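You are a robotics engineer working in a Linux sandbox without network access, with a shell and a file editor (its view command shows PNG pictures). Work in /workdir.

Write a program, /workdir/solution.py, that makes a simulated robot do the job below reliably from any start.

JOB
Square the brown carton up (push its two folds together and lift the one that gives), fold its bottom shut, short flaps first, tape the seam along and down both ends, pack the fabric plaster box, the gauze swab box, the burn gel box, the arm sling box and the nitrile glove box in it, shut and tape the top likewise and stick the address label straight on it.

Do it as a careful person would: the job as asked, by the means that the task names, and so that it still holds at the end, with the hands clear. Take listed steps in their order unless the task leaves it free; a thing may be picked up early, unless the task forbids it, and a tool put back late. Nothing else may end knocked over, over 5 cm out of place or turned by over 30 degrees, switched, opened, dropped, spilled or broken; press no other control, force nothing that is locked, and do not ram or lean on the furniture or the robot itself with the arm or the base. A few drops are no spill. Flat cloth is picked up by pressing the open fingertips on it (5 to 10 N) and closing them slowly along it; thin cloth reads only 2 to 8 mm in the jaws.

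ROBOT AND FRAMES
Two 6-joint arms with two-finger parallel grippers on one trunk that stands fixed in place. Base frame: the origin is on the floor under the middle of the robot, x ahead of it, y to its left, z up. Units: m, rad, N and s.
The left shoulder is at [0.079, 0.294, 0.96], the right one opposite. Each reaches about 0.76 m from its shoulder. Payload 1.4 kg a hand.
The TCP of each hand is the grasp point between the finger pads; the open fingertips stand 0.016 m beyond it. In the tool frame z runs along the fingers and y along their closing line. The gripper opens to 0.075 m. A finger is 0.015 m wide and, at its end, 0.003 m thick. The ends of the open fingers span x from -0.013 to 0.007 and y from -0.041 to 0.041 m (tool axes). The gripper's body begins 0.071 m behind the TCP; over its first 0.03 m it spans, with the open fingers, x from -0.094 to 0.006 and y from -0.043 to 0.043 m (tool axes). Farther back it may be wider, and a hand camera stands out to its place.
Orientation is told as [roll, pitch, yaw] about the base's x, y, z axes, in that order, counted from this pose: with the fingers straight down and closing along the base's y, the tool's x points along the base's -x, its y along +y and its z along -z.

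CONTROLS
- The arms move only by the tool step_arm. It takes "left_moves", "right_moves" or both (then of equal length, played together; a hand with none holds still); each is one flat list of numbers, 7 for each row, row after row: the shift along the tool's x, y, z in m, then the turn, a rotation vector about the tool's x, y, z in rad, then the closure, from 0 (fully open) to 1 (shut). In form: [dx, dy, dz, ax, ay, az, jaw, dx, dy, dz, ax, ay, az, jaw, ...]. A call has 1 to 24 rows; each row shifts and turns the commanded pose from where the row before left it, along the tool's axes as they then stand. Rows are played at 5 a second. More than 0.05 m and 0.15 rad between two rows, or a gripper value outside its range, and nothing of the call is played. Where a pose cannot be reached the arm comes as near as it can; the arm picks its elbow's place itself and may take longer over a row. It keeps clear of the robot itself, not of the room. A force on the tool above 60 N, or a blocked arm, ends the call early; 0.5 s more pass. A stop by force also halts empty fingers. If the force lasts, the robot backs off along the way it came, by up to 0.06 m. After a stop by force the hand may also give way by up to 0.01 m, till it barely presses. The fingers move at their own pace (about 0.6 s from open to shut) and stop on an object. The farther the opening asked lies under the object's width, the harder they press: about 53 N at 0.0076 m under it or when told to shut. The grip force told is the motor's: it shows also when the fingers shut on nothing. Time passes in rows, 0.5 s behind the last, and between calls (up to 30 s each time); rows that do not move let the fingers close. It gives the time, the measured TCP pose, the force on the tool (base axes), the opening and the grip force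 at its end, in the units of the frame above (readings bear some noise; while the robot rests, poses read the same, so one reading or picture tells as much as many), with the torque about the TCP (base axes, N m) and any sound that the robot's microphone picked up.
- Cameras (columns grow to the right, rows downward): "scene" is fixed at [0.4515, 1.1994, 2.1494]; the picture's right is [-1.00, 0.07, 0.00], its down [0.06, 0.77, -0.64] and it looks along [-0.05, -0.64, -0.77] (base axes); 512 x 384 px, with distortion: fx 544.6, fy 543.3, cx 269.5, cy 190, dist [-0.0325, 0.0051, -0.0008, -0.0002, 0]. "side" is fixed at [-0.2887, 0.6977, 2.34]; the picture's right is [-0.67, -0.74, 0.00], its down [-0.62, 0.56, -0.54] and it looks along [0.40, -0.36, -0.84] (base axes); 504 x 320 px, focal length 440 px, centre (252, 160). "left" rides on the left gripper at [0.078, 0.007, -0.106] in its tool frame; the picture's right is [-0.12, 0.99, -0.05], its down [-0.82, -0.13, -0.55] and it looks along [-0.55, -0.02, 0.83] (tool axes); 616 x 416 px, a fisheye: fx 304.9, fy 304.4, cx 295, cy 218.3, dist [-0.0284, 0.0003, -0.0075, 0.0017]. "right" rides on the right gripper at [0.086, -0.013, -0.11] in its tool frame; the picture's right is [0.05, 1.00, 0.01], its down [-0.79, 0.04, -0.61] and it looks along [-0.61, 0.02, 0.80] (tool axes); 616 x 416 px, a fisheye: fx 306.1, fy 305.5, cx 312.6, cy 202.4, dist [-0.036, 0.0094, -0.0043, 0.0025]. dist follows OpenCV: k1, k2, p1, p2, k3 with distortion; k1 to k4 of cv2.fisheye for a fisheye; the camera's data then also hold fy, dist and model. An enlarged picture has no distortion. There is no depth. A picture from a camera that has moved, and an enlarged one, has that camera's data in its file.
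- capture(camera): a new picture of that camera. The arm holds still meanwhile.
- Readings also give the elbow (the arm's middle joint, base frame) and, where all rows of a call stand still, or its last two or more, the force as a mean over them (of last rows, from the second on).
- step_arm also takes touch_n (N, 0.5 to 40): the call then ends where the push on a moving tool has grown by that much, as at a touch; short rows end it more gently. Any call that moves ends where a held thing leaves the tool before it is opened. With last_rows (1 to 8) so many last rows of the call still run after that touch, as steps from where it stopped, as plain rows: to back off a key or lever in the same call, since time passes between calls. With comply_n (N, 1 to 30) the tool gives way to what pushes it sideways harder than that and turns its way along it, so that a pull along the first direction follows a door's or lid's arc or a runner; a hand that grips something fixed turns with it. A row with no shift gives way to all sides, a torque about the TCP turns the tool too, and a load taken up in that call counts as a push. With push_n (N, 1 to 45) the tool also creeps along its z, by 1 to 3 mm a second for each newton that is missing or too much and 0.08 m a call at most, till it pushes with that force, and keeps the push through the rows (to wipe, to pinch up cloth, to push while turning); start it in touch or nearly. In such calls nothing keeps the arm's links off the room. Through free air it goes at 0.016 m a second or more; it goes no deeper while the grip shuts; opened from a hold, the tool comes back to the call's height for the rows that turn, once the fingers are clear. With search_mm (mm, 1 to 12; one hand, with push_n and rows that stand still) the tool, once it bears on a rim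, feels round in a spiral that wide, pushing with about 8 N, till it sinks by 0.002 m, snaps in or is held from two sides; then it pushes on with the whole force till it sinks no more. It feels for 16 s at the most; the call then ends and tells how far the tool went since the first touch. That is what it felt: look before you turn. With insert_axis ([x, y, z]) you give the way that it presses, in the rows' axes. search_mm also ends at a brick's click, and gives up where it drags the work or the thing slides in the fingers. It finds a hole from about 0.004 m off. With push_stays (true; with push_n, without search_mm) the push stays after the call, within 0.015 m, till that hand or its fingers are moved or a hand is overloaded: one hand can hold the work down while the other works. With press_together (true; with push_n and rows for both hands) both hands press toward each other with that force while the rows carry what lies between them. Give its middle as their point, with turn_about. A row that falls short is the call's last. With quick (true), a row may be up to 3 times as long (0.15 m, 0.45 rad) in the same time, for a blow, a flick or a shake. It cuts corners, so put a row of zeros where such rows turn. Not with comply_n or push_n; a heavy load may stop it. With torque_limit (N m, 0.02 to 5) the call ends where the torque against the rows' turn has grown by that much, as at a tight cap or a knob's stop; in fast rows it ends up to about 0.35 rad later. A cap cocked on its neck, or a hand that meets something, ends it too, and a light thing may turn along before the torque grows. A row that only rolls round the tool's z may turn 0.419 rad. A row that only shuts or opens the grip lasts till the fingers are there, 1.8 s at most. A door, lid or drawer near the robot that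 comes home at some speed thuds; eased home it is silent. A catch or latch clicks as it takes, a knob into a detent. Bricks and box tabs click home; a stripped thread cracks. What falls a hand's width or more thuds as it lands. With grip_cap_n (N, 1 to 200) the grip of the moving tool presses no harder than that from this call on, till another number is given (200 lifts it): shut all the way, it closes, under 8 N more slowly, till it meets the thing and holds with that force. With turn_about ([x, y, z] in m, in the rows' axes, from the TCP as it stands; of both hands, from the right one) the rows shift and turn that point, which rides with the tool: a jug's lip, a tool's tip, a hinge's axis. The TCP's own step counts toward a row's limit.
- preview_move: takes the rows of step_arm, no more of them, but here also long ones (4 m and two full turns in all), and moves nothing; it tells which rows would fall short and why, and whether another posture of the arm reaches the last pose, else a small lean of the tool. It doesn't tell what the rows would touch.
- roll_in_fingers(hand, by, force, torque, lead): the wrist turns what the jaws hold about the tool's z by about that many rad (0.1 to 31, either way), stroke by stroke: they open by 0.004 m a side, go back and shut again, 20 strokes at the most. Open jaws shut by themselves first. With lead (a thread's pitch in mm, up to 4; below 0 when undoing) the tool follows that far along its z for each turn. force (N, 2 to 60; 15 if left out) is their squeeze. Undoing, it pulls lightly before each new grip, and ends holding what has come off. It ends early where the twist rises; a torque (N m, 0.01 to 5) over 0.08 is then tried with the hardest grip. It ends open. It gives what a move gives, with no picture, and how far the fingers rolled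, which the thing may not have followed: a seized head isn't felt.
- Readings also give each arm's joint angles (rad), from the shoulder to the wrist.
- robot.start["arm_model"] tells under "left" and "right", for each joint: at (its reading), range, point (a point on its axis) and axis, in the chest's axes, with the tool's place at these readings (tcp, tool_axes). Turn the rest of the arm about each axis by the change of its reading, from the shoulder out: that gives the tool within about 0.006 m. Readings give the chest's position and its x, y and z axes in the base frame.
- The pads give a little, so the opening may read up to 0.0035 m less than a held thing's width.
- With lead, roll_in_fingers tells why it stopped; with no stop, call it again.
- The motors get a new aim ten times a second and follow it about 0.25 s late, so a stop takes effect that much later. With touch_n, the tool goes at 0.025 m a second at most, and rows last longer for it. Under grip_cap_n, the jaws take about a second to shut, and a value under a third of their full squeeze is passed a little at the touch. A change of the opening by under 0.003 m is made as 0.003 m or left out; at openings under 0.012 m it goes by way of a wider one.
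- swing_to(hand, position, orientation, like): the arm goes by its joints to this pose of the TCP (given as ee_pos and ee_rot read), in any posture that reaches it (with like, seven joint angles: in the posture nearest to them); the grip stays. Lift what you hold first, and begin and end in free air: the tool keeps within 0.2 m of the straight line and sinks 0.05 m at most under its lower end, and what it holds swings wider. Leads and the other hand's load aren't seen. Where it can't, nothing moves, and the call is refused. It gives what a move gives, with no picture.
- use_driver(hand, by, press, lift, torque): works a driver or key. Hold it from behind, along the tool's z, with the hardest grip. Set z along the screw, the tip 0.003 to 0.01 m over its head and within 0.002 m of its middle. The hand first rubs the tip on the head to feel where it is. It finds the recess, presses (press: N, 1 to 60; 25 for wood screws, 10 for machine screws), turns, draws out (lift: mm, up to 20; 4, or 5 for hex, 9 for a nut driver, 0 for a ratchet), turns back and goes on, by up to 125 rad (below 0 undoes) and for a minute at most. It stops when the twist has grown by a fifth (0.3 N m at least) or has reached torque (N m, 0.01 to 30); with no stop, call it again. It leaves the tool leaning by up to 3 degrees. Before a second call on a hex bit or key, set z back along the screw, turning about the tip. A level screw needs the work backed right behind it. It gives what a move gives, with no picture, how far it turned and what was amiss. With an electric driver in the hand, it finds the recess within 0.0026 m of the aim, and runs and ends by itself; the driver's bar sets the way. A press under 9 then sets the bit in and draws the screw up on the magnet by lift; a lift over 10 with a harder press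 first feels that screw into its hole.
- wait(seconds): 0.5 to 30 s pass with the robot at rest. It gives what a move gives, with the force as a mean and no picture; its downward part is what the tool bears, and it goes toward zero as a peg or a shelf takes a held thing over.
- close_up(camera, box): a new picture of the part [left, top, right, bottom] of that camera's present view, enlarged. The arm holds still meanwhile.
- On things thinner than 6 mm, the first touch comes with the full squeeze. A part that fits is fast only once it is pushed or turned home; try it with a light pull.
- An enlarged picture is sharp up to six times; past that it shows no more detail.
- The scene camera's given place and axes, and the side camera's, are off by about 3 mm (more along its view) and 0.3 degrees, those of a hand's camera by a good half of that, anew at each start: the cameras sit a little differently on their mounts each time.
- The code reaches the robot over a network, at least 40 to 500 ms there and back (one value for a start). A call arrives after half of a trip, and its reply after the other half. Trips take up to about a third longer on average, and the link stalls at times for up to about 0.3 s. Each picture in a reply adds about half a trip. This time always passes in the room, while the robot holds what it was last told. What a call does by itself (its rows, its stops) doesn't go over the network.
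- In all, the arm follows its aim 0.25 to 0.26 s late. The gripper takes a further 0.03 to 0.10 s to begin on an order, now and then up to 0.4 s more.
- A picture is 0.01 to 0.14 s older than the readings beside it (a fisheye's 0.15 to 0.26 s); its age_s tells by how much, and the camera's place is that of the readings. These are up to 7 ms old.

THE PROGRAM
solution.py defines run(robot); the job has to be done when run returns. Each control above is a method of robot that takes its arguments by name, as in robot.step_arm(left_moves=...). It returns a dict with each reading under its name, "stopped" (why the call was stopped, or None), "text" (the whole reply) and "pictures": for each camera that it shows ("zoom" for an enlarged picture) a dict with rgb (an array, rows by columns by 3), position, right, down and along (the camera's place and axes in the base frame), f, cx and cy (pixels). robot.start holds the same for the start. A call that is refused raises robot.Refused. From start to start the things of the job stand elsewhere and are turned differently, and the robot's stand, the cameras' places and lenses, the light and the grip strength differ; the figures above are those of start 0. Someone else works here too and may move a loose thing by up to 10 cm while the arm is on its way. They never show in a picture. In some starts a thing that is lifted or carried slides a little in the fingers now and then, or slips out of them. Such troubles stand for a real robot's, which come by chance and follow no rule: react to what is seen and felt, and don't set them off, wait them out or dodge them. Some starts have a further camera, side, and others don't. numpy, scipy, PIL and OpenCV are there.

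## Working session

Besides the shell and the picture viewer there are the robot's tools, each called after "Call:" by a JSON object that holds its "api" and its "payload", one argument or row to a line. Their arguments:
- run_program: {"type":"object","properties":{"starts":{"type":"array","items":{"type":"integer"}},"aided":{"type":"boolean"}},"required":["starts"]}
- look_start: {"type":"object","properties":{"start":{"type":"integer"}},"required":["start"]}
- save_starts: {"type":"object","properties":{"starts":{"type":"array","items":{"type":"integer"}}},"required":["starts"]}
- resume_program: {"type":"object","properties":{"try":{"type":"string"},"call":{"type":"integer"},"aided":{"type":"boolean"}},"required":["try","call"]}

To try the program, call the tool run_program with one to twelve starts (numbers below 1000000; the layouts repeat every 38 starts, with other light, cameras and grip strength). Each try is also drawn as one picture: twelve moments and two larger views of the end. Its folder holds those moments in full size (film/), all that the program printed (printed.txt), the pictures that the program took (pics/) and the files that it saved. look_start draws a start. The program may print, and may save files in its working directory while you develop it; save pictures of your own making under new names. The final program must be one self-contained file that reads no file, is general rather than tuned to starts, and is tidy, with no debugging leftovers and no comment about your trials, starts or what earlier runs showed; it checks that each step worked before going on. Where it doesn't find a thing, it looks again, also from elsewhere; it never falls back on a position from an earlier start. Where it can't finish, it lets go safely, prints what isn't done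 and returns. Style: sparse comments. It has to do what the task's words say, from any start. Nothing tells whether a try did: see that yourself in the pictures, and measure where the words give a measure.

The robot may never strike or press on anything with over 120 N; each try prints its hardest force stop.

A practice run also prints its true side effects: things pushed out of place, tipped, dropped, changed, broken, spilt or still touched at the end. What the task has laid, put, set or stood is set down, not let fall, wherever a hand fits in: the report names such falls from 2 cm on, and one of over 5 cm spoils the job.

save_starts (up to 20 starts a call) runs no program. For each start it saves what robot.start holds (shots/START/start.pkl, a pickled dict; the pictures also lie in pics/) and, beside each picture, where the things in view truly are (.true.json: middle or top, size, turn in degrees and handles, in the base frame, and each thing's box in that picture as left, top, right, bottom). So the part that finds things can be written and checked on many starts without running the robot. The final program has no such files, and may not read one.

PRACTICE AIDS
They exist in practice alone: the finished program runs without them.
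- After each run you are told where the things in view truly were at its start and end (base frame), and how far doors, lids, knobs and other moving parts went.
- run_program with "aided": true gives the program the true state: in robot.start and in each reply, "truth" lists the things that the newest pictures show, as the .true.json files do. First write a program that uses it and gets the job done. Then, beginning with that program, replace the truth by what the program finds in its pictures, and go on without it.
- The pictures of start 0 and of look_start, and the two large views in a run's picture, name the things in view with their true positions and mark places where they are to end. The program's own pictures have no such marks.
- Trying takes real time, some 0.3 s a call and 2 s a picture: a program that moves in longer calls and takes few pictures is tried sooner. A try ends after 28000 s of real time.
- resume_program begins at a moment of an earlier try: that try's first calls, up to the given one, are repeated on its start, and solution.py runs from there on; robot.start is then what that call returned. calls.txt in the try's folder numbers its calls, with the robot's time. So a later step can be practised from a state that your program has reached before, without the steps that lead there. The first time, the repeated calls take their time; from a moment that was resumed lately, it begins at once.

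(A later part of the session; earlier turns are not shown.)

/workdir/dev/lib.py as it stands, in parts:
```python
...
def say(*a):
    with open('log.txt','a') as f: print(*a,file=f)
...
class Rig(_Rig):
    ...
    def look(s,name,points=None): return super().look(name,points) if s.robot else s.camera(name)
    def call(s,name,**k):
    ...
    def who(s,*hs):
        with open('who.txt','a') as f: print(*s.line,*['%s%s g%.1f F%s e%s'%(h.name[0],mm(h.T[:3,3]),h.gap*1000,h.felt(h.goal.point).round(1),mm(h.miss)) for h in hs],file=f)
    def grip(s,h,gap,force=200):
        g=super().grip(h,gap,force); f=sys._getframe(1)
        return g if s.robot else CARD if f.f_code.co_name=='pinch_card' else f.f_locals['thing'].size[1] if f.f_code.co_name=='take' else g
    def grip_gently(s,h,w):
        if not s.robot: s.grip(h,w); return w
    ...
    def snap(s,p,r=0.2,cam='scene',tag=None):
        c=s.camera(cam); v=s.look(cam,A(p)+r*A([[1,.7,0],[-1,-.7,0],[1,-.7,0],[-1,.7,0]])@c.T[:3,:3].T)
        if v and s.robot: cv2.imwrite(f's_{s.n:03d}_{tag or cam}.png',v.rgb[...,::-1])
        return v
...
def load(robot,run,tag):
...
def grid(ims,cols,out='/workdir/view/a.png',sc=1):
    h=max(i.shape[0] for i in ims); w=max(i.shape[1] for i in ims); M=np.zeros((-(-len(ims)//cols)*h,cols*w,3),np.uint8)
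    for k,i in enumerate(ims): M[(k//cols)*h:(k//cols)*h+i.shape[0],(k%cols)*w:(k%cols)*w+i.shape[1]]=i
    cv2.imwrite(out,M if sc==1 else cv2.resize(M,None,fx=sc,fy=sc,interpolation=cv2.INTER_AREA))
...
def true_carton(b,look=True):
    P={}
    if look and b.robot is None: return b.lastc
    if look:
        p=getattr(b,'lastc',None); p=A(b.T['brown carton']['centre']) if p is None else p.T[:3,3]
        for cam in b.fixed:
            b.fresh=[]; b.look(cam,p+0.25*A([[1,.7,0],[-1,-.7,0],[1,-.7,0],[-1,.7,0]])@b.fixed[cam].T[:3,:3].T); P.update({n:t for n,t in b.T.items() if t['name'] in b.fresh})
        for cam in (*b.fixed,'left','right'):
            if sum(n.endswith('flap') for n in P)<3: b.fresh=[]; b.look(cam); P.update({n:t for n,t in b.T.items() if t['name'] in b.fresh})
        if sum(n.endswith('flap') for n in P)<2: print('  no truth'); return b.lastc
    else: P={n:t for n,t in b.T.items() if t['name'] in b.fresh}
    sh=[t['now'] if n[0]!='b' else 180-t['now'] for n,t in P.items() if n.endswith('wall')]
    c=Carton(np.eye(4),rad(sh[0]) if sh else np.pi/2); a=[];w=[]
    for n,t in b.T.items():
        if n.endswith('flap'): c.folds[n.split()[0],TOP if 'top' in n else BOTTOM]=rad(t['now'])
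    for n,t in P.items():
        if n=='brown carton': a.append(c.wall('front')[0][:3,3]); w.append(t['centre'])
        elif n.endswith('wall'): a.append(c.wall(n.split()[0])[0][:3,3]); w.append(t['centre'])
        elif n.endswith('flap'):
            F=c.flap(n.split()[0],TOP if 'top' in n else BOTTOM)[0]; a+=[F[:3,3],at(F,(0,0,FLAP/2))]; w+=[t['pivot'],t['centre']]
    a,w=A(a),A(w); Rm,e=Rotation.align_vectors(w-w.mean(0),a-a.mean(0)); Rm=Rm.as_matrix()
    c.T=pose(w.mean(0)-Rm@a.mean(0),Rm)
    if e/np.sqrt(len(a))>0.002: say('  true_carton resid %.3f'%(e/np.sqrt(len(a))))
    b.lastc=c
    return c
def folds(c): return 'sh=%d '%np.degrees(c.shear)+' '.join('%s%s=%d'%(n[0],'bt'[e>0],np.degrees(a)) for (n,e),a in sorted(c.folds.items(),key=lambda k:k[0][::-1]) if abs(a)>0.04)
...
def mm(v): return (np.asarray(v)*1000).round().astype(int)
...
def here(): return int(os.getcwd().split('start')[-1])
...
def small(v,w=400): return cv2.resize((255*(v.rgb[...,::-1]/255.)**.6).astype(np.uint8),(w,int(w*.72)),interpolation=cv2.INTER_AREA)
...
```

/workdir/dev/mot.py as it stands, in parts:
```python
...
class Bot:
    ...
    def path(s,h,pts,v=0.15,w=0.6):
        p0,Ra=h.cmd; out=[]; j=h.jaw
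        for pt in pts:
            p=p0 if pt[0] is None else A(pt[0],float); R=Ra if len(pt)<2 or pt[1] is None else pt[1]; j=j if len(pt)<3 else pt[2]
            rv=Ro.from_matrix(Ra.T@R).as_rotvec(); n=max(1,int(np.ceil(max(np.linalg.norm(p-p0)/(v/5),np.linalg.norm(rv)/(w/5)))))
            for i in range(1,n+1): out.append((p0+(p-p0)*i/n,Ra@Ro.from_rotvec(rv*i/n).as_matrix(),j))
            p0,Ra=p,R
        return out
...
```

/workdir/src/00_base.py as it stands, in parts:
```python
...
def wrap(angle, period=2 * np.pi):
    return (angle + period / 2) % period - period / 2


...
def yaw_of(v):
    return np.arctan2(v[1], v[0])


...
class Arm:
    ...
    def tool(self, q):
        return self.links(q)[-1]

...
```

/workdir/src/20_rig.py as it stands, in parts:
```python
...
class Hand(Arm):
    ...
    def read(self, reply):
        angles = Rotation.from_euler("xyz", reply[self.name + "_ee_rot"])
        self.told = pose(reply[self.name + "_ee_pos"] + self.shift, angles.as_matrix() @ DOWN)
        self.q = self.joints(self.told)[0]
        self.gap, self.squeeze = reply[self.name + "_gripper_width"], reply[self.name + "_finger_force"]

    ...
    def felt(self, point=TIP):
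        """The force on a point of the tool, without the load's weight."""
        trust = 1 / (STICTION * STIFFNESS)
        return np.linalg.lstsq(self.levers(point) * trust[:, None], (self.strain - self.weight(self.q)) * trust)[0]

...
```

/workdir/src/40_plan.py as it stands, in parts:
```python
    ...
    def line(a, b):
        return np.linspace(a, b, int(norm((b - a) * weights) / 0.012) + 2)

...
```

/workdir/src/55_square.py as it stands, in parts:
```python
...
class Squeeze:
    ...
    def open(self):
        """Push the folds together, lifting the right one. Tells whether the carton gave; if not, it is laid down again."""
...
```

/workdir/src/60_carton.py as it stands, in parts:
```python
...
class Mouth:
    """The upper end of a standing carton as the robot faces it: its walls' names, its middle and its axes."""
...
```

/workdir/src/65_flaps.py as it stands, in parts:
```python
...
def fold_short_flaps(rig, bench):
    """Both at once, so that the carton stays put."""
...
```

View /workdir/view/a.png

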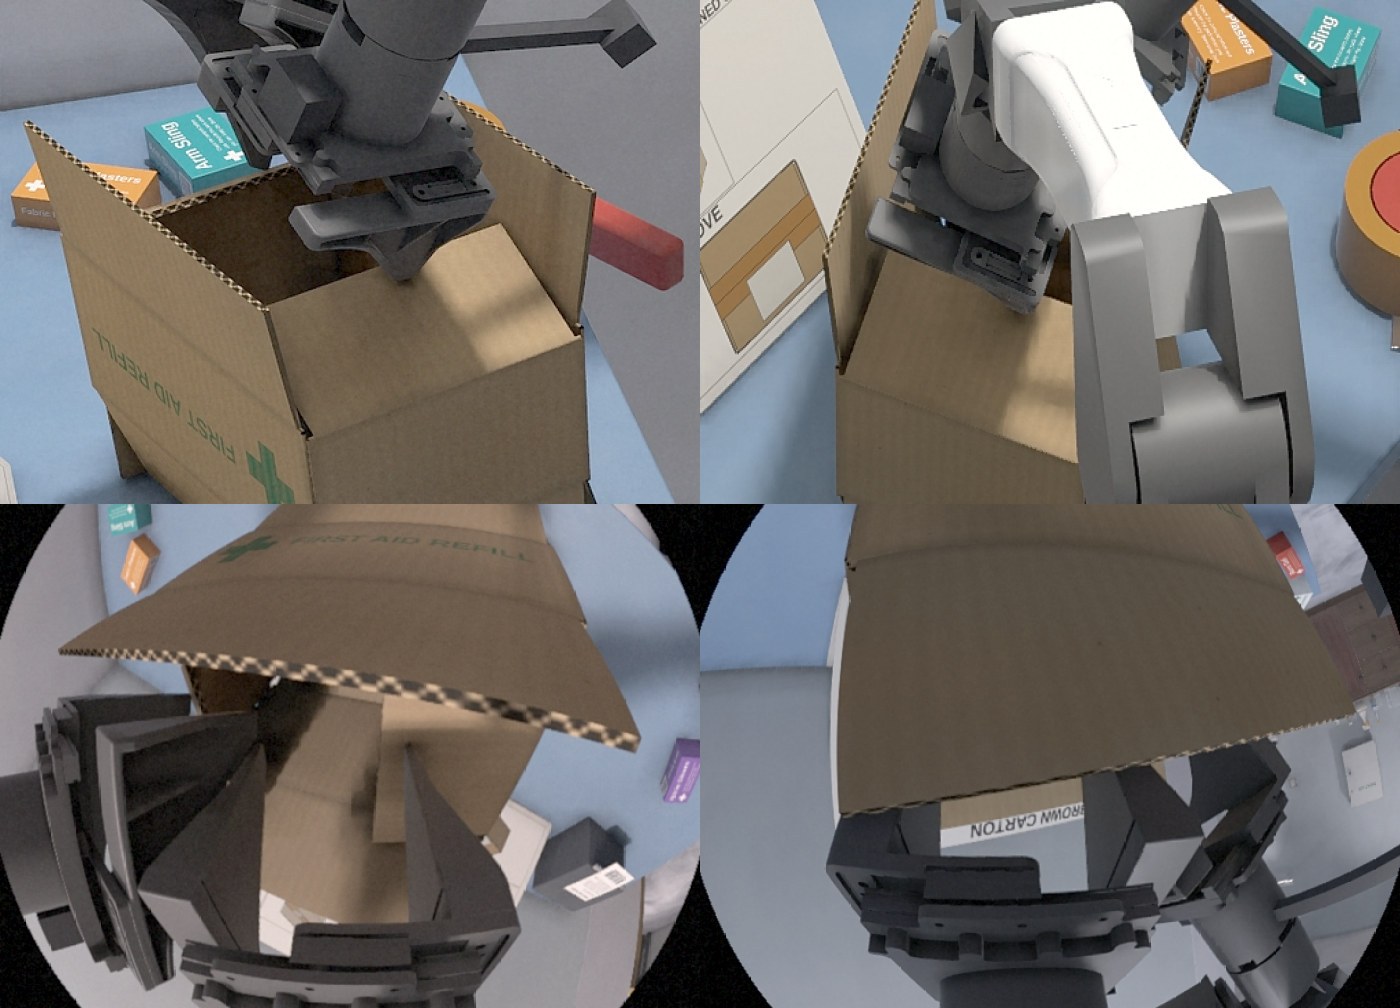

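```bash
cd /workdir && cat > dev/x_short.py <<'E'
from main import *
def state(b,m0):
    c=true_carton(b); m=Mouth(c); Rm=np.c_[m0.along,m0.out,Z]
    s='%s mid%s yaw%.1f'%(folds(c).replace('sh=%d'%np.degrees(c.shear),'sh=%.1f'%np.degrees(c.shear)),mm((m.middle-m0.middle)@Rm),np.degrees(wrap(yaw_of(m.out)-yaw_of(m0.out),np.pi)))
    for h in b.hands:
        tips=at(h.T,[(0,y,0.016) for y in (-h.gap/2,h.gap/2)]); tip=tips[np.argmax(tips@m.along*h.side)]
        s+=' |%s%s F%s'%(h.name[0],mm((tip-m.middle)@Rm),(h.felt(at(inv(h.T),tip))@Rm).round(1))
    print(b.n,re.sub(r'\[ +','[',re.sub(' +',' ',s)))
E
cat > solution.py <<'E'
import os,sys
for k in ("OMP_NUM_THREADS","OPENBLAS_NUM_THREADS"): os.environ[k]="1"
sys.path.insert(0,"/workdir/dev")
from x_short import *
def run(robot):
    b,w,lay=load(robot,'137_start%d'%here(),'5')
    m0=Mouth(true_carton(b)); print('left hand folds',m0.left,'near',m0.near)
    mv=Rig.move
    def move(s,ways,*a,**k):
        mv(s,ways,*a,**k)
        if len(ways)==2: state(b,m0)
    Rig.move=move
    try: fold_short_flaps(b,w)
    except Failed as e: print(e)
    state(b,m0)
E
for s in 187 211 206 212 188 189 184; do grep "== 5\|== 6\|== 15\|== 16" runs/137_start$s/log.txt | cut -c1-60 | tr '\n' ' '; echo $s; done; grep -h "GAUGE fold_short" runs/13[2-7]*/log.txt | cut -d' ' -f4- | tr '\n' ';'
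```

```text
== 5 fold the bottom's short flaps call 253 t=360 real 615 c 187
== 5 fold the bottom's short flaps call 251 t=379 real 652 c == 6 fold the bottom's long flaps call 336 t=525 real 795 cp 211
== 5 fold the bottom's short flaps call 240 t=423 real 674 c == 6 fold the bottom's long flaps call 276 t=495 real 737 cp == 15 fold the top's short flaps call 756 t=1320 real 1700 c == 16 fold the top's long flaps call 792 t=1388 real 1767 cp 206
== 5 fold the bottom's short flaps call 195 t=288 real 565 c == 6 fold the bottom's long flaps call 233 t=357 real 635 cp == 15 fold the top's short flaps call 721 t=1100 real 1541 c == 16 fold the top's long flaps call 756 t=1161 real 1602 cp 212
== 5 fold the bottom's short flaps call 186 t=255 real 509 c == 6 fold the bottom's long flaps call 224 t=321 real 574 cp == 15 fold the top's short flaps call 797 t=1152 real 1603 c == 16 fold the top's long flaps call 834 t=1214 real 1656 cp 188
== 5 fold the bottom's short flaps call 226 t=416 real 666 c == 6 fold the bottom's long flaps call 264 t=499 real 739 cp == 15 fold the top's short flaps call 828 t=1581 real 1950 c == 16 fold the top's long flaps call 864 t=1657 real 2014 cp 189
== 5 fold the bottom's short flaps call 216 t=370 real 630 c == 6 fold the bottom's long flaps call 256 t=450 real 704 cp == 15 fold the top's short flaps call 697 t=1250 real 1661 c == 16 fold the top's long flaps call 734 t=1318 real 1721 cp 184
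lb=45(44) rb=49(48);lb=84(84) rb=81(81);lb=87(88?) rb=80(81?);lt=86(88?) rt=65(65?);lb=92(92?) rb=89(92?);lt=66(70?) rt=82(82?);lb=89(88?) rb=78(79?);lt=75(75?) rt=70(69?);lb=91(90?) rb=82(83?);lt=66(66?) rt=88(87?);lb=91(92?) rb=94(94?);lt=86(85?) rt=65(64?);lb=84(84?) rb=84(85?);lt=80(81?) rt=65(65?);lb=81(82?) rb=75(78?);lt=63(64?) rt=87(87);lb=88(89?) rb=81(83?);lt=30(42?) rt=1(1?);lt=28(27?) rt=3(1?);lt=25(24) rt=3(1?);lt=27(26?) rt=1(1?);lt=27(26) rt=3(1?);lb=92(91?) rb=81(83?);lt=76(79?) rt=69(68?);lb=87(86) rb=93(93);lt=70(69?) rt=67(67);lb=87(86) rb=85(92?);lb=82(84?) rb=77(79?);lt=67(68?) rt=66(65?);lb=82(83?) rb=89(89?);lt=84(84?) rt=73(72?);lb=92(90?) rb=80(79?);lt=86(85?) rt=67(67?);lb=85(85) rb=81(83?);lt=85(86?) rt=72(72?);lb=85(85) rb=86(86?);lt=88(89?) rt=76(76?);lb=88(89?) rb=74(75);lt=79(88?) rt=70(69?);lb=45(44?) rb=48(47?);lb=93(92?) rb=93(94?);lb=81(82) rb=90(92?);lb=40(40) rb=46(46?);lb=82(83) rb=82(84?);lt=70(69?) rt=69(70?);lb=84(83?) rb=79(81?);lt=78(80?) rt=72(71?);lb=86(86) rb=90(91?);lt=66(68?) rt=71(71?);lb=90(90?) rb=84(86?);lt=74(75?) rt=71(70?);lb=84(83?) rb=83(83?);lt=67(68?) rt=65(63?);lb=86(86?) rb=89(92?);lt=87(88?) rt=73(72);lb=5(4?) rb=29(25);lb=7(6?) rb=33(29);lb=7(6?) rb=33(29);lb=7(6?) rb=32(30);lb=7(6?) rb=33(30);lb=84(85?) rb=89(90?);lt=67(69?) rt=72(72?);lb=83(83?) rb=89(90?);lt=67(68?) rt=71(71);lb=91(90?) rb=79(81?);lt=78(80?) rt=68(68?);lb=46(45?) rb=49(48?);lb=55(53?) rb=53(52?);lb=79(80) rb=90(92?);lt=78(79?) rt=68(68);lb=33(32?) rb=41(40);lb=43(42?) rb=46(45);lb=44(42?) rb=47(45?);lb=44(42?) rb=47(45?);lb=44(42?) rb=49(45?);
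```

Call:
{"api": "resume_program", "payload": {
  "try": "137_start254",
  "call": 242,
  "aided": true
}}

```text
start 254: the program ran to its end; ended at 492 s after 72 calls; force stops 0; side effects: none; picture: runs/139_start254/film.png
truly, at the start (base frame, m): brown carton middle [0.501, 0.252, 0.735], turned -82.0 degrees; fabric plaster box middle [0.548, -0.244, 0.744], turned -94.0 degrees; brown carton inside top [0.457, 0.245, 0.811], turned -82.0 degrees; gauze swab box middle [0.281, 0.517, 0.75], turned 73.0 degrees; burn gel box middle [0.292, 0.386, 0.746], turned -72.0 degrees; arm sling box middle [0.759, -0.255, 0.746], turned -61.0 degrees; nitrile glove box middle [0.384, 0.437, 0.747], turned -130.0 degrees; address label middle [0.552, 0.501, 0.807], turned -81.0 degrees; brown carton back bottom flap middle [0.433, 0.091, 0.743], turned to 0.0 degrees (shut 90.0, open 0.0); brown carton left bottom flap middle [0.412, 0.275, 0.741], turned to 0.0 degrees (shut 90.0, open 0.0); brown carton front bottom flap middle [0.413, 0.24, 0.735], turned to 0.0 degrees (shut 90.0, open 0.0); brown carton left wall middle [0.496, 0.287, 0.741], turned to 2.0 degrees (shut 90.0, open 0.0); brown carton back wall middle [0.521, 0.103, 0.743], turned to 178.0 degrees (shut 90.0, open 0.0); label feeder middle [0.587, 0.506, 0.77], turned -81.0 degrees; brown carton left top flap middle [0.58, 0.298, 0.741], turned to 0.0 degrees (shut 90.0, open 0.0); red tape gun middle [0.573, -0.06, 0.761], turned -42.0 degrees
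truly, at the end (base frame, m): brown carton middle [0.561, 0.101, 0.859], turned 126.0 degrees; fabric plaster box middle [0.694, -0.253, 0.744], turned 165.0 degrees; brown carton inside top [0.499, 0.056, 0.903], turned 126.0 degrees; gauze swab box middle [0.281, 0.517, 0.75], turned 73.0 degrees; burn gel box middle [0.292, 0.386, 0.746], turned -72.0 degrees; arm sling box middle [0.623, -0.295, 0.746], turned -60.0 degrees; nitrile glove box middle [0.384, 0.437, 0.747], turned -130.0 degrees; address label middle [0.552, 0.501, 0.807], turned -81.0 degrees; red tape gun middle [0.448, -0.231, 0.761], turned -44.0 degrees
truly, parts that move: brown carton back bottom flap turns from 90 (shut) to 0 (open) degrees: 0 at the start, -9.6 to 0 on the way, -1.5 at the end; brown carton left bottom flap turns from 90 (shut) to 0 (open) degrees: 0 at the start, 0 to 149.9 on the way, 90.8 at the end; brown carton front bottom flap turns from 90 (shut) to 0 (open) degrees: 0 at the start, -1.4 to 0 on the way, -1.4 at the end; brown carton left wall turns from 90 (shut) to 0 (open) degrees: 2 at the start, 2 to 135 on the way, 90.9 at the end; brown carton back wall turns from 90 (shut) to 0 (open) degrees: 178 at the start, 45 to 178 on the way, 89.1 at the end; brown carton left top flap turns from 90 (shut) to 0 (open) degrees: 0 at the start, 0 to 0 on the way, 0 at the end; brown carton back top flap turns from 90 (shut) to 0 (open) degrees: 0 at the start, 0 to 1.6 on the way, 1.2 at the end; brown carton front top flap turns from 90 (shut) to 0 (open) degrees: 0 at the start, 0 to 2 on the way, 1.3 at the end
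  no truth
left hand folds left near front
268 sh=88.6 lb=7 rb=11 mid[-110 17 98] yaw25.2 |l[88 -54 59] F[2. -0.9 -1.4] |r[-98 30 49] F[-2.5 0.6 -0.1]
271 sh=88.0 lb=11 rb=16 mid[-109 18 98] yaw25.5 |l[83 -53 57] F[3.2 -1.4 1.2] |r[-95 28 48] F[-3.9 -0.1 1.1]
274 sh=85.8 lb=17 rb=34 mid[-107 22 98] yaw27.8 |l[64 -49 49] F[2.7 -1.1 2.6] |r[-88 30 47] F[-4.4 1.7 2.4]
277 sh=85.7 lb=40 rb=50 mid[-107 22 99] yaw27.8 |l[50 -43 37] F[1.8 -0.8 3.4] |r[-70 23 38] F[-3.7 2.3 2. ]
280 sh=87.1 lb=64 rb=68 mid[-106 18 100] yaw26.4 |l[42 -36 19] F[0.7 -0.4 3.8] |r[-59 15 23] F[-2.9 2.1 1.8]
283 sh=87.9 lb=83 rb=82 mid[-108 17 99] yaw25.6 |l[39 -31 4] F[-0.9 0.6 3.4] |r[-55 12 6] F[-3.1 0.8 4. ]
286 sh=89.3 bb=-3 lb=95 rb=94 mid[-108 16 98] yaw25.6 |l[39 -30 -10] F[-2.7 1.7 2.3] |r[-53 9 -5] F[-2. -0.5 5.1]
289 sh=89.6 lb=116 rb=113 mid[-108 15 98] yaw25.5 |l[52 -37 -26] F[-3.9 2.2 1.6] |r[-58 12 -25] F[1.1 0.2 2.7]
292 sh=92.8 lb=135 rb=123 mid[-104 12 98] yaw25.6 |l[60 -40 -29] F[-4.3 2.5 2.3] |r[-70 15 -39] F[2.4 -0.8 0.6]
295 sh=93.3 lb=149 rb=142 mid[-103 11 99] yaw26.5 |l[69 -45 -41] F[-4.2 2.5 1. ] |r[-78 20 -46] F[3.5 -1.4 -0.5]
299 sh=90.9 lb=90 rb=86 mid[-113 22 98] yaw27.3 |l[57 -43 41] F[0.4 -0.5 0.9] |r[-61 12 31] F[0.2 0.2 -0.1]
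  no truth
314 sh=90.9 lb=90 rb=86 mid[-113 22 98] yaw27.3 |l[498 -197 100] F[-0.3 -0.3 0.9] |r[-455 -386 111] F[2.4 -1.2 3. ]
```

```bash
cd /workdir && grep -v " SQ " runs/137_start187/log.txt | cut -c1-200 | sed -n '/== 4/,$p' | head -24; dev/who 137_start187 262 290 200;  grep -v " SQ " runs/137_start211/log.txt | cut -c1-200 | sed -n '/== 4/,$p' | head -44
```

```text
== 4 stand the carton up call 228 t=301 real 560 cpu 86
234 SEE carton confirm:181<stand_up:186 scsi 51/76 d 0,0,0/0 sh=92 ft=4 ERR -3,1,-3/0 sh92 
253 SEE carton stand_up:196<stand:223 scsi 42/61 d -7,-4,0/-1 sh=90 ft=4
== 5 fold the bottom's short flaps call 253 t=360 real 615 cpu 90
262 SEE carton confirm:181<fold_short_flaps:46 scri 53/68 d 0,-1,0/0 sh=90 ft=4 ERR -3,3,-2/0 sh90 
289 MISS carton fold_short_flaps:57 scsi 16/15 d -3,23,0/2 sh=88 fb=-3 lb=77 rb=78 ft=4 ERR 27,-154,-2/1 sh89 rb=25
295 SEE carton seek:171<find:177 scsi 48/70 d 0,-1,0/0 sh=90 lb=40 rb=29 ft=4 ERR -4,4,-2/0 sh89 
297 GAUGE fold_short_flaps:58 lb=5(4?) rb=29(25)
297 TROUBLE a short flap does not stay folded fold_short_flaps:59<persist:29
305 SEE carton review:209 scsi 51/61 d 1,-2,0/0 sh=90 lb=6 rb=26 ERR -3,2,-1/0 sh89 
307 GAUGE review:211 fb=0(0?) rb=26(25) bb=0(-1) lb=6(4?)
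323 SEE carton confirm:181<clasp:111 scsi 53/70 d 0,0,0/0 sh=90 lb=6 rb=26 ERR -3,1,-1/0 sh89 
334 SEE carton clasp:119<slide:215 scsi 42/47 d -1,1,0/0 sh=89 lb=6 rb=26
343 SEE carton confirm:181<fold_short_flaps:46 scri 53/64 d 0,1,0/0 sh=89 lb=5 rb=26 ERR -3,2,-2/0 sh89 
372 MISS carton fold_short_flaps:57 scsi 13/0 d -9,1,0/0 sh=90 fb=4 lb=35 rb=40 ERR 41,-271,-2/1 sh86 rb=29
378 SEE carton seek:171<find:177 scsi 47/63 d 0,0,-1/0 sh=86 lb=37 rb=33 ERR -4,3,-2/0 sh86 
380 GAUGE fold_short_flaps:58 lb=7(6?) rb=33(29)
380 TROUBLE a short flap does not stay folded fold_short_flaps:59<persist:29
388 SEE carton review:209 scsi 51/63 d 1,-2,0/0 sh=86 lb=7 rb=30 ERR -3,1,-2/0 sh86 
390 GAUGE review:211 fb=0(0) rb=30(29) bb=0(-1) lb=7(6?)
408 SEE carton confirm:181<clasp:111 scsi 53/68 d 0,0,0/0 sh=86 lb=7 rb=30 ERR -3,1,-2/0 sh86 
420 SEE carton clasp:119<slide:215 scsi 41/45 d 4,5,0/-3 sh=86 lb=8 rb=30
430 SEE carton confirm:181<fold_short_flaps:46 sclesi 49/55 d 0,0,0/0 sh=86 lb=8 rb=29 ERR -2,1,-2/0 sh86 
454 MISS carton fold_short_flaps:57 scsi 13/1 d -25,-21,0/-3 sh=92 bb=-2 fb=-6 lb=39 rb=40 ERR 18,-272,-2/-2 sh85 rb=29 fb=0
263 travel:149 l[446 84 1029] g60.3 F[-0.1 1.3 1.3] e[-6 -4 1]
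264 reach:181 l[452 71 1004] g60.3 F[-0.1 1.3 1.4] e[-6 -4 2]
265 reach:182 l[446 67 999] g60.3 F[0.2 0.8 0.1] e[0 0 7]
266 reach:182 l[444 66 1008] g60.3 F[0.1 0.9 0.7] e[1 0 -2]
267 reach:182 l[444 67 1008] g60.3 F[0.2 0.9 0.4] e[1 0 -2]
268 travel:149 r[524 -156 1033] g59.7 F[-2.2 -1.3 0.8] e[0 1 -3]
269 reach:181 r[521 -133 1005] g59.7 F[-0.6 -0.2 -0.2] e[-1 0 1]
270 fold_short_flaps:50 l[456 48 1014] g60.5 F[-0.8 3.6 1.2] e[-4 4 -7] r[512 -116 1005] g59.8 F[0.2 -3.1 0.1] e[2 -3 2]
271 fold_short_flaps:50 l[457 42 1011] g60.5 F[-0.9 4.5 2.8] e[1 -5 -7] r[510 -110 1004] g59.8 F[1.1 -3.8 1.1] e[-4 6 1]
272 fold_short_flaps:50 l[463 27 995] g60.6 F[-1.6 4.7 3.7] e[2 -3 2] r[504 -95 996] g59.8 F[1.7 -3.7 1.9] e[-4 4 1]
273 fold_short_flaps:50 l[467 24 979] g60.5 F[-1.5 5.3 3.6] e[4 -12 8] r[501 -89 982] g59.8 F[2. -4.4 2.1] e[-7 9 5]
274 fold_short_flaps:50 l[476 -4 965] g60.3 F[0.7 1.4 -0.4] e[-2 9 8] r[475 -60 964] g59.7 F[0.5 0.7 -2.6] e[17 -11 10]
275 fold_short_flaps:50 l[471 0 951] g60.3 F[0.1 0.8 0.6] e[4 2 7] r[485 -63 957] g59.7 F[-0.5 1.3 -0.7] e[5 -6 0]
276 fold_short_flaps:50 l[469 14 936] g60.3 F[-0.3 1.4 1.7] e[4 -7 6] r[497 -76 947] g59.8 F[-0.2 0.3 3.2] e[-6 2 -5]
277 fold_short_flaps:50 l[471 18 928] g60.3 F[0. 1.3 2.4] e[1 -7 -1] r[500 -83 933] g59.8 F[-0.6 -0.2 3. ] e[-3 9 -2]
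278 fold_short_flaps:50 l[464 26 913] g60.3 F[0.3 1.1 0.7] e[4 -8 5] r[505 -80 933] g59.8 F[-1.8 -0.5 6.3] e[-4 1 -14]
279 fold_short_flaps:50 l[465 27 913] g60.3 F[-0.2 1.6 2.1] e[1 -4 -1] r[516 -84 933] g59.7 F[-3.1 -1.7 11. ] e[-14 5 -23]
280 wait fold_short_flaps:51 
281 fold_short_flaps:52 l[471 14 992] g60.3 F[-0.5 1.8 2.2] e[-1 0 -6] r[496 -80 989] g59.7 F[0. -0.2 0.6] e[-1 0 -3]
282 withdraw:187 l[473 21 1004] g60.3 F[-0.8 2.2 4.1] e[-7 -4 -7]
283 withdraw:187 r[493 -116 1019] g59.7 F[-0.3 -0.4 0.4] e[-1 1 1]
285 travel:149 r[142 -435 1021] g59.7 F[-1.6 2.4 4.1] e[2 -4 -1]
287 travel:149 l[203 504 1022] g60.3 F[-0.1 -0.2 1.7] e[-4 -2 -2]
== 4 stand the carton up call 227 t=330 real 599 cpu 101
233 SEE carton confirm:181<stand_up:186 sisc 44/90 d 2,-1,0/0 sh=92 fb=2 rb=2 ft=3 ERR -7,-4,-1/0 sh92 
236 TEXT stand_up:188<stand:223 stopped in row 6 (right hand): the held thing left the tool; the commanded pose is now the measured one
236 stopped stopped in row 6 (right hand): the held thing left the tool; the commanded pose is now the measured one stand_up:188<stand:223
251 SEE carton stand_up:196<stand:223 scsi 43/90 d 4,8,-1/2 sh=88 bb=-7 ft=2 ERR -7,-2,1/0 sh87 
== 5 fold the bottom's short flaps call 251 t=379 real 652 cpu 105
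260 SEE carton confirm:181<fold_short_flaps:46 sile 50/86 d 1,0,0/0 sh=87 bb=-7 ft=2 ERR -5,-1,1/0 sh87 
286 SEE carton fold_short_flaps:57 scsi 49/88 d 1,1,0/1 sh=87 bb=-6 fb=-3 lb=46 rb=49
288 GAUGE fold_short_flaps:58 lb=46(45?) rb=49(48?)
288 TROUBLE a short flap does not stay folded fold_short_flaps:59<persist:29
296 SEE carton review:209 sisc 50/88 d 0,0,0/0 sh=87 bb=-7 fb=-3 lb=46 rb=49 bt=-2
298 GAUGE review:211 fb=-3(-1?) rb=49(48?) bb=-7(-8) lb=46(45?)
307 SEE carton confirm:181<fold_short_flaps:46 sile 49/91 d 1,2,0/0 sh=87 bb=-7 lb=45 rb=49 ft=2 ERR -6,-2,1/0 sh87 
334 SEE carton fold_short_flaps:57 sisc 49/84 d 0,0,0/0 sh=87 bb=-6 fb=-2 lb=78 rb=53
336 GAUGE fold_short_flaps:58 lb=55(53?) rb=53(52?)
== 6 fold the bottom's long flaps call 336 t=525 real 795 cpu 116
341 SEE carton confirm:181<fold_long_flaps:139 sisc 53/87 d 0,0,0/0 sh=87 bb=-6 fb=-2 lb=54 rb=53 ERR -7,-4,1/0 sh87 
355 MISS carton fold_long_flaps:148 sisc 24/81 d -3,-5,0/2 sh=87 bb=-7 fb=44 lb=92 rb=90 ERR -5,7,-1/-2(-2,2) sh89 lb=80 fb=13 rb=74
379 MISS carton fold_near_flap:129 sisc 25/78 d 4,14,0/2 sh=87 bb=52 fb=45 lb=89 rb=89 ERR -21,-2,-6/-7(-4,1) sh90 bb=-1 fb=38
381 GAUGE fold_near_flap:130 bb=14(-1)
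406 MISS carton fold_near_flap:129 sisc 22/81 d 2,1,0/-2 sh=87 bb=47 fb=44 lb=89 rb=90 ERR -20,-21,-1/-8 sh91 bb=1 ft=6
408 GAUGE fold_near_flap:130 bb=48(1)
419 MISS carton draw_along:168<fold_long_flaps:154 sisc 19/79 d 2,-1,0/1 sh=88 bb=49 fb=42 lb=80 rb=79 ERR -26,-34,2/-13 sh91 bb=1 rb=87
425 SEE carton seek:171<find:177 scsi 47/74 d -1,0,0/0 sh=91 bb=49 fb=36 lb=84 rb=84 ERR -7,-3,1/0 sh91 bb=1
427 GAUGE draw_along:169 bb=1(1) fb=36(36?)
427 TROUBLE a long flap does not stay folded draw_along:170<fold_long_flaps:154<persist:29
434 SEE carton review:209 scsi 55/91 d 0,-1,0/0 sh=91 fb=35 lb=85 rb=85 ft=7 lt=3 ERR -7,-4,1/0 sh91 
436 GAUGE review:211 fb=35(36?) rb=85(87) bb=1(1) lb=85(84)
440 TROUBLE there is no room to hold the short flaps far_flap_way:94<fold_long_flaps:137<persist:29
448 SEE carton review:209 scsi 54/88 d 0,0,0/0 sh=91 fb=35 lb=84 rb=85 ft=7 lt=3 ERR -7,-4,1/0 sh91 
450 GAUGE review:211 fb=35(36?) rb=85(87) bb=1(1) lb=84(84)
454 TROUBLE there is no room to hold the short flaps far_flap_way:94<fold_long_flaps:137<persist:29
462 SEE carton review:209 scsi 54/90 d 0,0,0/0 sh=91 fb=35 lb=84 rb=85 ft=7 lt=3 ERR -7,-4,0/0 sh91 
464 GAUGE review:211 fb=35(36?) rb=85(87) bb=1(1) lb=84(84)
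468 TROUBLE there is no room to hold the short flaps far_flap_way:94<fold_long_flaps:137<persist:29
475 SEE carton review:209 scsi 53/89 d 0,0,0/0 sh=91 fb=35 lb=84 rb=85 ft=7 lt=3 ERR -7,-4,0/0 sh91 
477 GAUGE review:211 fb=35(36?) rb=85(87) bb=1(1) lb=84(84)
481 TROUBLE there is no room to hold the short flaps far_flap_way:94<fold_long_flaps:137<persist:29
FAILED there is no room to hold the short flaps far_flap_way:94<fold_long_flaps:137<persist:29 far_flap_way:101 x34 [36,-9,30 35,-14,35 36,-8,50] edge_way:72 x9 [36,-13,20 36,-19,10 36,-24,5] short_fl
```

```bash
cd /workdir && cat > solution.py <<'E'
import os,sys
for k in ("OMP_NUM_THREADS","OPENBLAS_NUM_THREADS"): os.environ[k]="1"
sys.path.insert(0,"/workdir/dev")
from x_short import *
def run(robot):
    b,w,lay=load(robot,'137_start%d'%here(),'5')
    b.lastc=w.carton
    m0=Mouth(true_carton(b)); print('left hand folds',m0.left,'near',m0.near)
    mv=Rig.move; ims=[]
    def move(s,ways,*a,**k):
        mv(s,ways,*a,**k)
        if len(ways)==2: state(b,m0); ims.append(small(b.snap(m0.middle,0.2),480))
    Rig.move=move
    try: fold_short_flaps(b,w)
    except Failed as e: print(e)
    state(b,m0); grid(ims,4)
    r=robot.step_arm(left_moves=[0]*7); print([k for k in r if not k.startswith(('left','right'))], len(r.get('truth') or []))
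E
```

```text
(no output)
```

Call:
{"api": "resume_program", "payload": {
  "try": "137_start187",
  "call": 253,
  "aided": true
}}

```text
start 187: the program ran to its end; ended at 434 s after 84 calls; force stops 0; side effects: none; picture: runs/140_start187/film.png
truly, at the start (base frame, m): brown carton middle [0.508, 0.161, 0.75], turned -75.0 degrees; fabric plaster box middle [0.508, -0.338, 0.761], turned -114.0 degrees; brown carton inside top [0.465, 0.149, 0.827], turned -75.0 degrees; gauze swab box middle [0.424, 0.501, 0.766], turned 15.0 degrees; burn gel box middle [0.625, -0.316, 0.763], turned -109.0 degrees; arm sling box middle [0.577, 0.506, 0.763], turned 18.0 degrees; nitrile glove box middle [0.45, 0.351, 0.764], turned 92.0 degrees; address label middle [0.667, 0.426, 0.823], turned -89.0 degrees; brown carton back bottom flap middle [0.461, -0.007, 0.759], turned to 0.0 degrees (shut 90.0, open 0.0); brown carton right bottom flap middle [0.474, -0.04, 0.753], turned to -0.0 degrees (shut 90.0, open 0.0); brown carton front bottom flap middle [0.422, 0.138, 0.75], turned to 0.0 degrees (shut 90.0, open 0.0); brown carton left bottom flap middle [0.417, 0.172, 0.756], turned to 0.0 degrees (shut 90.0, open 0.0); brown carton back wall middle [0.547, 0.016, 0.759], turned to 178.0 degrees (shut 90.0, open 0.0); brown carton left wall middle [0.499, 0.194, 0.756], turned to 2.0 degrees (shut 90.0, open 0.0); brown carton back top flap middle [0.633, 0.039, 0.759], turned to 0.0 degrees (shut 90.0, open 0.0); red tape gun middle [0.608, -0.162, 0.777], turned -10.0 degrees
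truly, at the end (base frame, m): brown carton middle [0.576, 0.009, 0.875], turned 114.0 degrees; fabric plaster box middle [0.701, -0.353, 0.761], turned 150.0 degrees; brown carton inside top [0.506, -0.022, 0.919], turned 114.0 degrees; gauze swab box middle [0.424, 0.501, 0.766], turned 15.0 degrees; burn gel box middle [0.625, -0.316, 0.763], turned -109.0 degrees; arm sling box middle [0.577, 0.506, 0.763], turned 18.0 degrees; nitrile glove box middle [0.473, 0.42, 0.764], turned 105.0 degrees; address label middle [0.667, 0.426, 0.823], turned -89.0 degrees; red tape gun middle [0.469, -0.328, 0.777], turned -60.0 degrees
truly, parts that move: brown carton back bottom flap turns from 90 (shut) to 0 (open) degrees: 0 at the start, -8.5 to 0 on the way, -1.5 at the end; brown carton right bottom flap turns from 90 (shut) to 0 (open) degrees: -0 at the start, -0 to 139.3 on the way, 84.1 at the end; brown carton front bottom flap turns from 90 (shut) to 0 (open) degrees: 0 at the start, 0 to 0.3 on the way, 0.2 at the end; brown carton left bottom flap turns from 90 (shut) to 0 (open) degrees: 0 at the start, 0 to 144.2 on the way, 87.2 at the end; brown carton back wall turns from 90 (shut) to 0 (open) degrees: 178 at the start, 45 to 178 on the way, 90.8 at the end; brown carton left wall turns from 90 (shut) to 0 (open) degrees: 2 at the start, 2 to 135 on the way, 89.2 at the end; brown carton back top flap turns from 90 (shut) to 0 (open) degrees: 0 at the start, 0 to 0.7 on the way, 0.7 at the end; brown carton left top flap turns from 90 (shut) to 0 (open) degrees: 0 at the start, 0 to 0 on the way, 0 at the end
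  no truth
left hand folds right near back
278 sh=90.5 lb=8 rb=9 mid[-2 1 1] yaw-1.4 |l[104 -11 60] F[3. 0.8 0.8] |r[-103 -14 53] F[-2.5 -0.4 0. ]
282 sh=89.9 lb=12 rb=16 mid[-1 2 1] yaw-0.8 |l[97 -12 58] F[4. 0.8 2.8] |r[-99 -13 53] F[-3.7 -1. 2.5]
286 sh=89.7 lb=30 rb=31 mid[-1 2 1] yaw-0.7 |l[83 -13 46] F[4.5 0.4 5.1] |r[-82 -12 47] F[-3.5 -0.2 2.4]
290 sh=89.7 lb=49 rb=52 mid[-1 2 1] yaw-0.6 |l[66 -13 32] F[3.6 0.4 4.8] |r[-66 -12 36] F[-2.6 0.7 2.6]
294 sh=89.6 lb=65 rb=68 mid[0 2 1] yaw-0.6 |l[56 -14 17] F[2. 0.5 4.5] |r[-57 -12 23] F[-1.9 0.1 3.3]
298 sh=90.3 lb=82 rb=81 mid[0 1 1] yaw-1.2 |l[52 -12 4] F[1.6 0.3 4.8] |r[-51 -13 7] F[-0.5 0.5 2.7]
302 sh=90.6 bb=-2 lb=95 rb=97 mid[0 0 1] yaw-1.5 |l[53 -9 -11] F[0.7 0.2 4.9] |r[-53 -16 -6] F[0.9 0.2 4.2]
306 sh=90.7 lb=119 rb=105 mid[1 -1 1] yaw-1.5 |l[59 -10 -19] F[-1.3 0.4 4.4] |r[-61 -17 -29] F[2.7 0.3 2.2]
310 sh=90.4 lb=138 rb=133 mid[0 -1 1] yaw-1.2 |l[75 -10 -38] F[-3. 0.8 1.4] |r[-73 -17 -41] F[3.7 0.4 0.2]
314 sh=90.1 lb=144 rb=139 mid[0 -1 1] yaw-0.9 |l[80 -11 -39] F[-3.2 0.7 1.3] |r[-80 -16 -40] F[4.1 -0.1 -0.1]
319 sh=89.2 lb=87 rb=84 mid[-4 3 1] yaw0.1 |l[68 -13 35] F[1.1 0.3 0.7] |r[-63 -14 38] F[-0. -0.1 -0. ]
  no truth
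336 sh=89.2 lb=87 rb=84 mid[-4 3 1] yaw0.1 |l[608 -29 85] F[0.5 0.5 -0.6] |r[-258 -483 93] F[2.4 -0.7 2.8]
['stopped', 'text', 't', 'chest position', 'chest axes', 'truth', 'pictures'] 9
```

```bash
cd /workdir && sed -i 's/c=true_carton(b); m=Mouth(c)/c=true_carton(b,False) if sum(n.endswith("flap") for n in set(b.fresh))>1 else b.lastc; m=Mouth(c)/' dev/x_short.py && cat > solution.py <<'E'
import os,sys
for k in ("OMP_NUM_THREADS","OPENBLAS_NUM_THREADS"): os.environ[k]="1"
sys.path.insert(0,"/workdir/dev")
from x_short import *
def run(robot):
    b,w,lay=load(robot,'137_start%d'%here(),'5')
    b.lastc=w.carton
    m0=Mouth(w.carton); print('left hand folds',m0.left,'near',m0.near)
    mv=Rig.move; ims=[]
    def move(s,ways,*a,**k):
        mv(s,ways,*a,**k)
        state(b,m0)
    Rig.move=move
    try: fold_short_flaps(b,w)
    except Failed as e: print(e)
E
```

```text
(no output)
```

Call:
{"api": "resume_program", "payload": {
  "try": "137_start187",
  "call": 253,
  "aided": true
}}

```text
start 187: the program ran to its end; ended at 429 s after 39 calls; force stops 0; side effects: none; picture: runs/141_start187/film.png
truly, at the start (base frame, m): brown carton middle [0.508, 0.161, 0.75], turned -75.0 degrees; fabric plaster box middle [0.508, -0.338, 0.761], turned -114.0 degrees; brown carton inside top [0.465, 0.149, 0.827], turned -75.0 degrees; gauze swab box middle [0.424, 0.501, 0.766], turned 15.0 degrees; burn gel box middle [0.625, -0.316, 0.763], turned -109.0 degrees; arm sling box middle [0.577, 0.506, 0.763], turned 18.0 degrees; nitrile glove box middle [0.45, 0.351, 0.764], turned 92.0 degrees; address label middle [0.667, 0.426, 0.823], turned -89.0 degrees; brown carton back bottom flap middle [0.461, -0.007, 0.759], turned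 to 0.0 degrees (shut 90.0, open 0.0); brown carton right bottom flap middle [0.474, -0.04, 0.753], turned to -0.0 degrees (shut 90.0, open 0.0); brown carton front bottom flap middle [0.422, 0.138, 0.75], turned to 0.0 degrees (shut 90.0, open 0.0); brown carton left bottom flap middle [0.417, 0.172, 0.756], turned to 0.0 degrees (shut 90.0, open 0.0); brown carton back wall middle [0.547, 0.016, 0.759], turned to 178.0 degrees (shut 90.0, open 0.0); brown carton left wall middle [0.499, 0.194, 0.756], turned to 2.0 degrees (shut 90.0, open 0.0); brown carton back top flap middle [0.633, 0.039, 0.759], turned to 0.0 degrees (shut 90.0, open 0.0); red tape gun middle [0.608, -0.162, 0.777], turned -10.0 degrees
truly, at the end (base frame, m): brown carton middle [0.575, 0.006, 0.875], turned 113.0 degrees; fabric plaster box middle [0.701, -0.353, 0.761], turned 150.0 degrees; brown carton inside top [0.505, -0.025, 0.919], turned 113.0 degrees; gauze swab box middle [0.424, 0.501, 0.766], turned 15.0 degrees; burn gel box middle [0.625, -0.316, 0.763], turned -109.0 degrees; arm sling box middle [0.577, 0.506, 0.763], turned 18.0 degrees; nitrile glove box middle [0.473, 0.42, 0.764], turned 105.0 degrees; address label middle [0.667, 0.426, 0.823], turned -89.0 degrees; red tape gun middle [0.469, -0.328, 0.777], turned -60.0 degrees
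truly, parts that move: brown carton back bottom flap turns from 90 (shut) to 0 (open) degrees: 0 at the start, -2.9 to 0 on the way, -1.5 at the end; brown carton right bottom flap turns from 90 (shut) to 0 (open) degrees: -0 at the start, -0 to 134.2 on the way, 80.8 at the end; brown carton front bottom flap turns from 90 (shut) to 0 (open) degrees: 0 at the start, -0.3 to 0.2 on the way, -0.3 at the end; brown carton left bottom flap turns from 90 (shut) to 0 (open) degrees: 0 at the start, 0 to 141.2 on the way, 85.4 at the end; brown carton back wall turns from 90 (shut) to 0 (open) degrees: 178 at the start, 89.4 to 178 on the way, 91.7 at the end; brown carton left wall turns from 90 (shut) to 0 (open) degrees: 2 at the start, 2 to 90.6 on the way, 88.3 at the end; brown carton back top flap turns from 90 (shut) to 0 (open) degrees: 0 at the start, 0 to 1.6 on the way, 1.6 at the end; brown carton right wall turns from 90 (shut) to 0 (open) degrees: 90.6 at the start, 86.5 to 90.6 on the way, 88.3 at the end
1 1] yaw0.0 |l[147 -3 78] F[1.2 0.3 1.9] |r[-261 -479 94] F[1. -0.3 1.6]
260 sh=90.6 mid[-5 1 1] yaw0.0 |l[147 -3 78] F[1.2 0.3 1.9] |r[-133 -27 91] F[-0.1 -0.8 0.4]
263 sh=90.6 mid[-5 1 1] yaw0.0 |l[145 -6 78] F[1.4 0.2 2.2] |r[-133 -27 91] F[-0.1 -0.7 0.4]
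264 sh=90.6 mid[-5 1 1] yaw0.0 |l[130 -6 52] F[1. 0.3 1.6] |r[-133 -27 91] F[-0.1 -0.7 0.4]
265 sh=90.6 mid[-5 1 1] yaw0.0 |l[127 -12 51] F[0.6 0.3 0.3] |r[-133 -27 91] F[-0.1 -0.6 0.4]
266 sh=90.6 mid[-5 1 1] yaw0.0 |l[129 -13 52] F[0.6 0.6 0.7] |r[-133 -27 91] F[-0.1 -0.7 0.4]
267 sh=90.6 mid[-5 1 1] yaw0.0 |l[130 -14 56] F[0.9 0.4 1. ] |r[-133 -27 91] F[-0.1 -0.7 0.4]
268 sh=90.6 mid[-5 1 1] yaw0.0 |l[130 -14 56] F[0.9 0.4 1. ] |r[-142 -18 79] F[-0.1 -0.8 0.5]
269 sh=90.6 mid[-5 1 1] yaw0.0 |l[130 -14 56] F[0.9 0.4 1. ] |r[-121 -12 52] F[0.1 -0.2 -0.2]
270 sh=90.6 mid[-5 1 1] yaw0.0 |l[130 -14 56] F[0.9 0.4 1. ] |r[-121 -14 52] F[0.2 -0. -0.6]
271 sh=88.8 lb=8 rb=10 mid[-2 1 1] yaw-1.3 |l[104 -10 62] F[3.9 0.4 2.1] |r[-102 -17 53] F[-2.6 -0.2 0.2]
272 sh=87.4 lb=12 rb=16 mid[-2 3 1] yaw-0.1 |l[97 -12 60] F[4.5 0.7 3.8] |r[-99 -15 53] F[-3.6 -1.2 2.1]
273 sh=86.4 lb=25 rb=32 mid[-1 4 1] yaw0.6 |l[84 -15 44] F[4.4 0.8 4.1] |r[-86 -12 48] F[-3.8 -0.8 2.4]
274 sh=86.5 lb=47 rb=53 mid[-1 3 1] yaw0.6 |l[67 -16 30] F[3.7 0.7 4. ] |r[-67 -11 37] F[-2.8 0.5 2.3]
275 sh=87.1 lb=63 rb=67 mid[0 2 1] yaw0.3 |l[60 -16 18] F[3.2 0.4 4.4] |r[-58 -12 24] F[-2.2 0.3 3.5]
276 sh=88.0 lb=79 rb=81 mid[-1 1 1] yaw-0.5 |l[55 -14 4] F[2.5 0.2 4.6] |r[-52 -14 10] F[-1.4 -0.2 4.8]
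277 sh=88.6 bb=-2 lb=95 rb=98 mid[-2 0 1] yaw-0.9 |l[56 -11 -11] F[0.9 0.4 3.9] |r[-53 -16 -6] F[-0.3 -1.2 6.1]
278 sh=88.7 lb=121 rb=104 mid[-2 0 1] yaw-1.1 |l[57 -12 -18] F[-1. 0.1 3.8] |r[-60 -16 -31] F[1.8 -0.1 2.6]
279 sh=88.8 lb=134 rb=127 mid[-1 -1 1] yaw-1.2 |l[71 -10 -35] F[-2.6 0.3 1.8] |r[-67 -17 -41] F[3.4 -0. 1. ]
280 sh=88.8 lb=141 rb=134 mid[-1 -1 1] yaw-1.3 |l[78 -11 -37] F[-3.3 0.4 1.8] |r[-76 -17 -40] F[3.8 0.1 0.1]
282 sh=88.3 lb=85 rb=80 mid[-4 1 1] yaw-1.0 |l[70 -11 42] F[1.5 0.4 2.1] |r[-63 -14 39] F[-0.2 -0.4 0.5]
283 sh=88.3 lb=85 rb=80 mid[-4 1 1] yaw-1.0 |l[77 -5 47] F[1.4 0.4 3.5] |r[-63 -14 39] F[-0.2 -0.4 0.5]
284 sh=88.3 lb=85 rb=80 mid[-4 1 1] yaw-1.0 |l[77 -5 48] F[1.4 0.4 3.7] |r[-94 -30 67] F[-0.2 -0.6 0.4]
286 sh=88.3 lb=85 rb=80 mid[-4 1 1] yaw-1.0 |l[77 -5 48] F[1.5 0.4 3.7] |r[-259 -482 93] F[1.8 -0.5 2. ]
288 sh=88.3 lb=85 rb=80 mid[-4 1 1] yaw-1.0 |l[610 -29 85] F[0. -0. 0.6] |r[-259 -483 93] F[1.8 -0.5 2. ]
```

```bash
cd /workdir && python3 - <<'E'
s=open('dev/lib.py').read()
s=s.replace("""mm(h.miss)) for h in hs],file=f)
""","""mm(h.miss)) for h in hs],file=f)
        if hs and sum(n.endswith('flap') for n in set(s.fresh))>1:
            c=true_carton(s,False); m=Mouth(c); Rm=np.c_[m.along,m.out,Z]
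            with open('true.txt','a') as f: print(s.n,s.line[2].split('<')[0],re.sub(r'\\[ +','[',re.sub(' +',' ',' '.join(map(str,[folds(c),'mid',mm(m.middle),'yaw %.0f tilt %.0f'%(np.degrees(yaw_of(m.out)),np.degrees(np.arccos(min(1,abs(c.T[2,2]))))),*['|%s%s%s F%s'%(h.name[0],*mm((at(h.T,[(0,y,0.016) for y in (-h.gap/2,h.gap/2)])-m.middle)@Rm),(h.felt(h.goal.point)@Rm).round(1)) for h in hs]])))),file=f)
""")
s=s.replace("    if e/np.sqrt(len(a))>0.002: say(","    if look and e/np.sqrt(len(a))>0.002: say(")
open('dev/lib.py','w').write(s)
E
cat > dev/tru <<'E'
#!/bin/sh
awk -v a=$2 -v b=$3 '$1>=a && $1<=b' /workdir/runs/$1/true.txt | cut -c1-${4:-250}
E
chmod +x dev/tru
cat > solution.py <<'E'
import os,sys
for k in ("OMP_NUM_THREADS","OPENBLAS_NUM_THREADS"): os.environ[k]="1"
sys.path.insert(0,"/workdir/dev")
from main import *
def run(robot):
    b,w,lay=load(robot,'137_start%d'%here(),'5')
    b.call('wait',seconds=0.5)
    p=Mouth(w.carton).middle
    ims=[]
    for cam in b.fixed:
        v=b.snap(p,0.2,cam); ims.append(small(v,600))
    for cam in ('left','right'): ims.append(small(b.look(cam),600))
    grid(ims,2)
    c=true_carton(b); print(folds(c), mm(p), mm(Mouth(c).middle), c.T[:3,2])
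    m=Mouth(c)
    for h in b.hands:
        print(h.name, h.told[:3,:3].T@np.c_[m.along,m.out,Z])
        for y in (-.03,.03): print(mm((at(h.tool(h.q+h.offset),(0,y,0.016))-m.middle)@np.c_[m.along,m.out,Z]))
E
```

```text
(no output)
```

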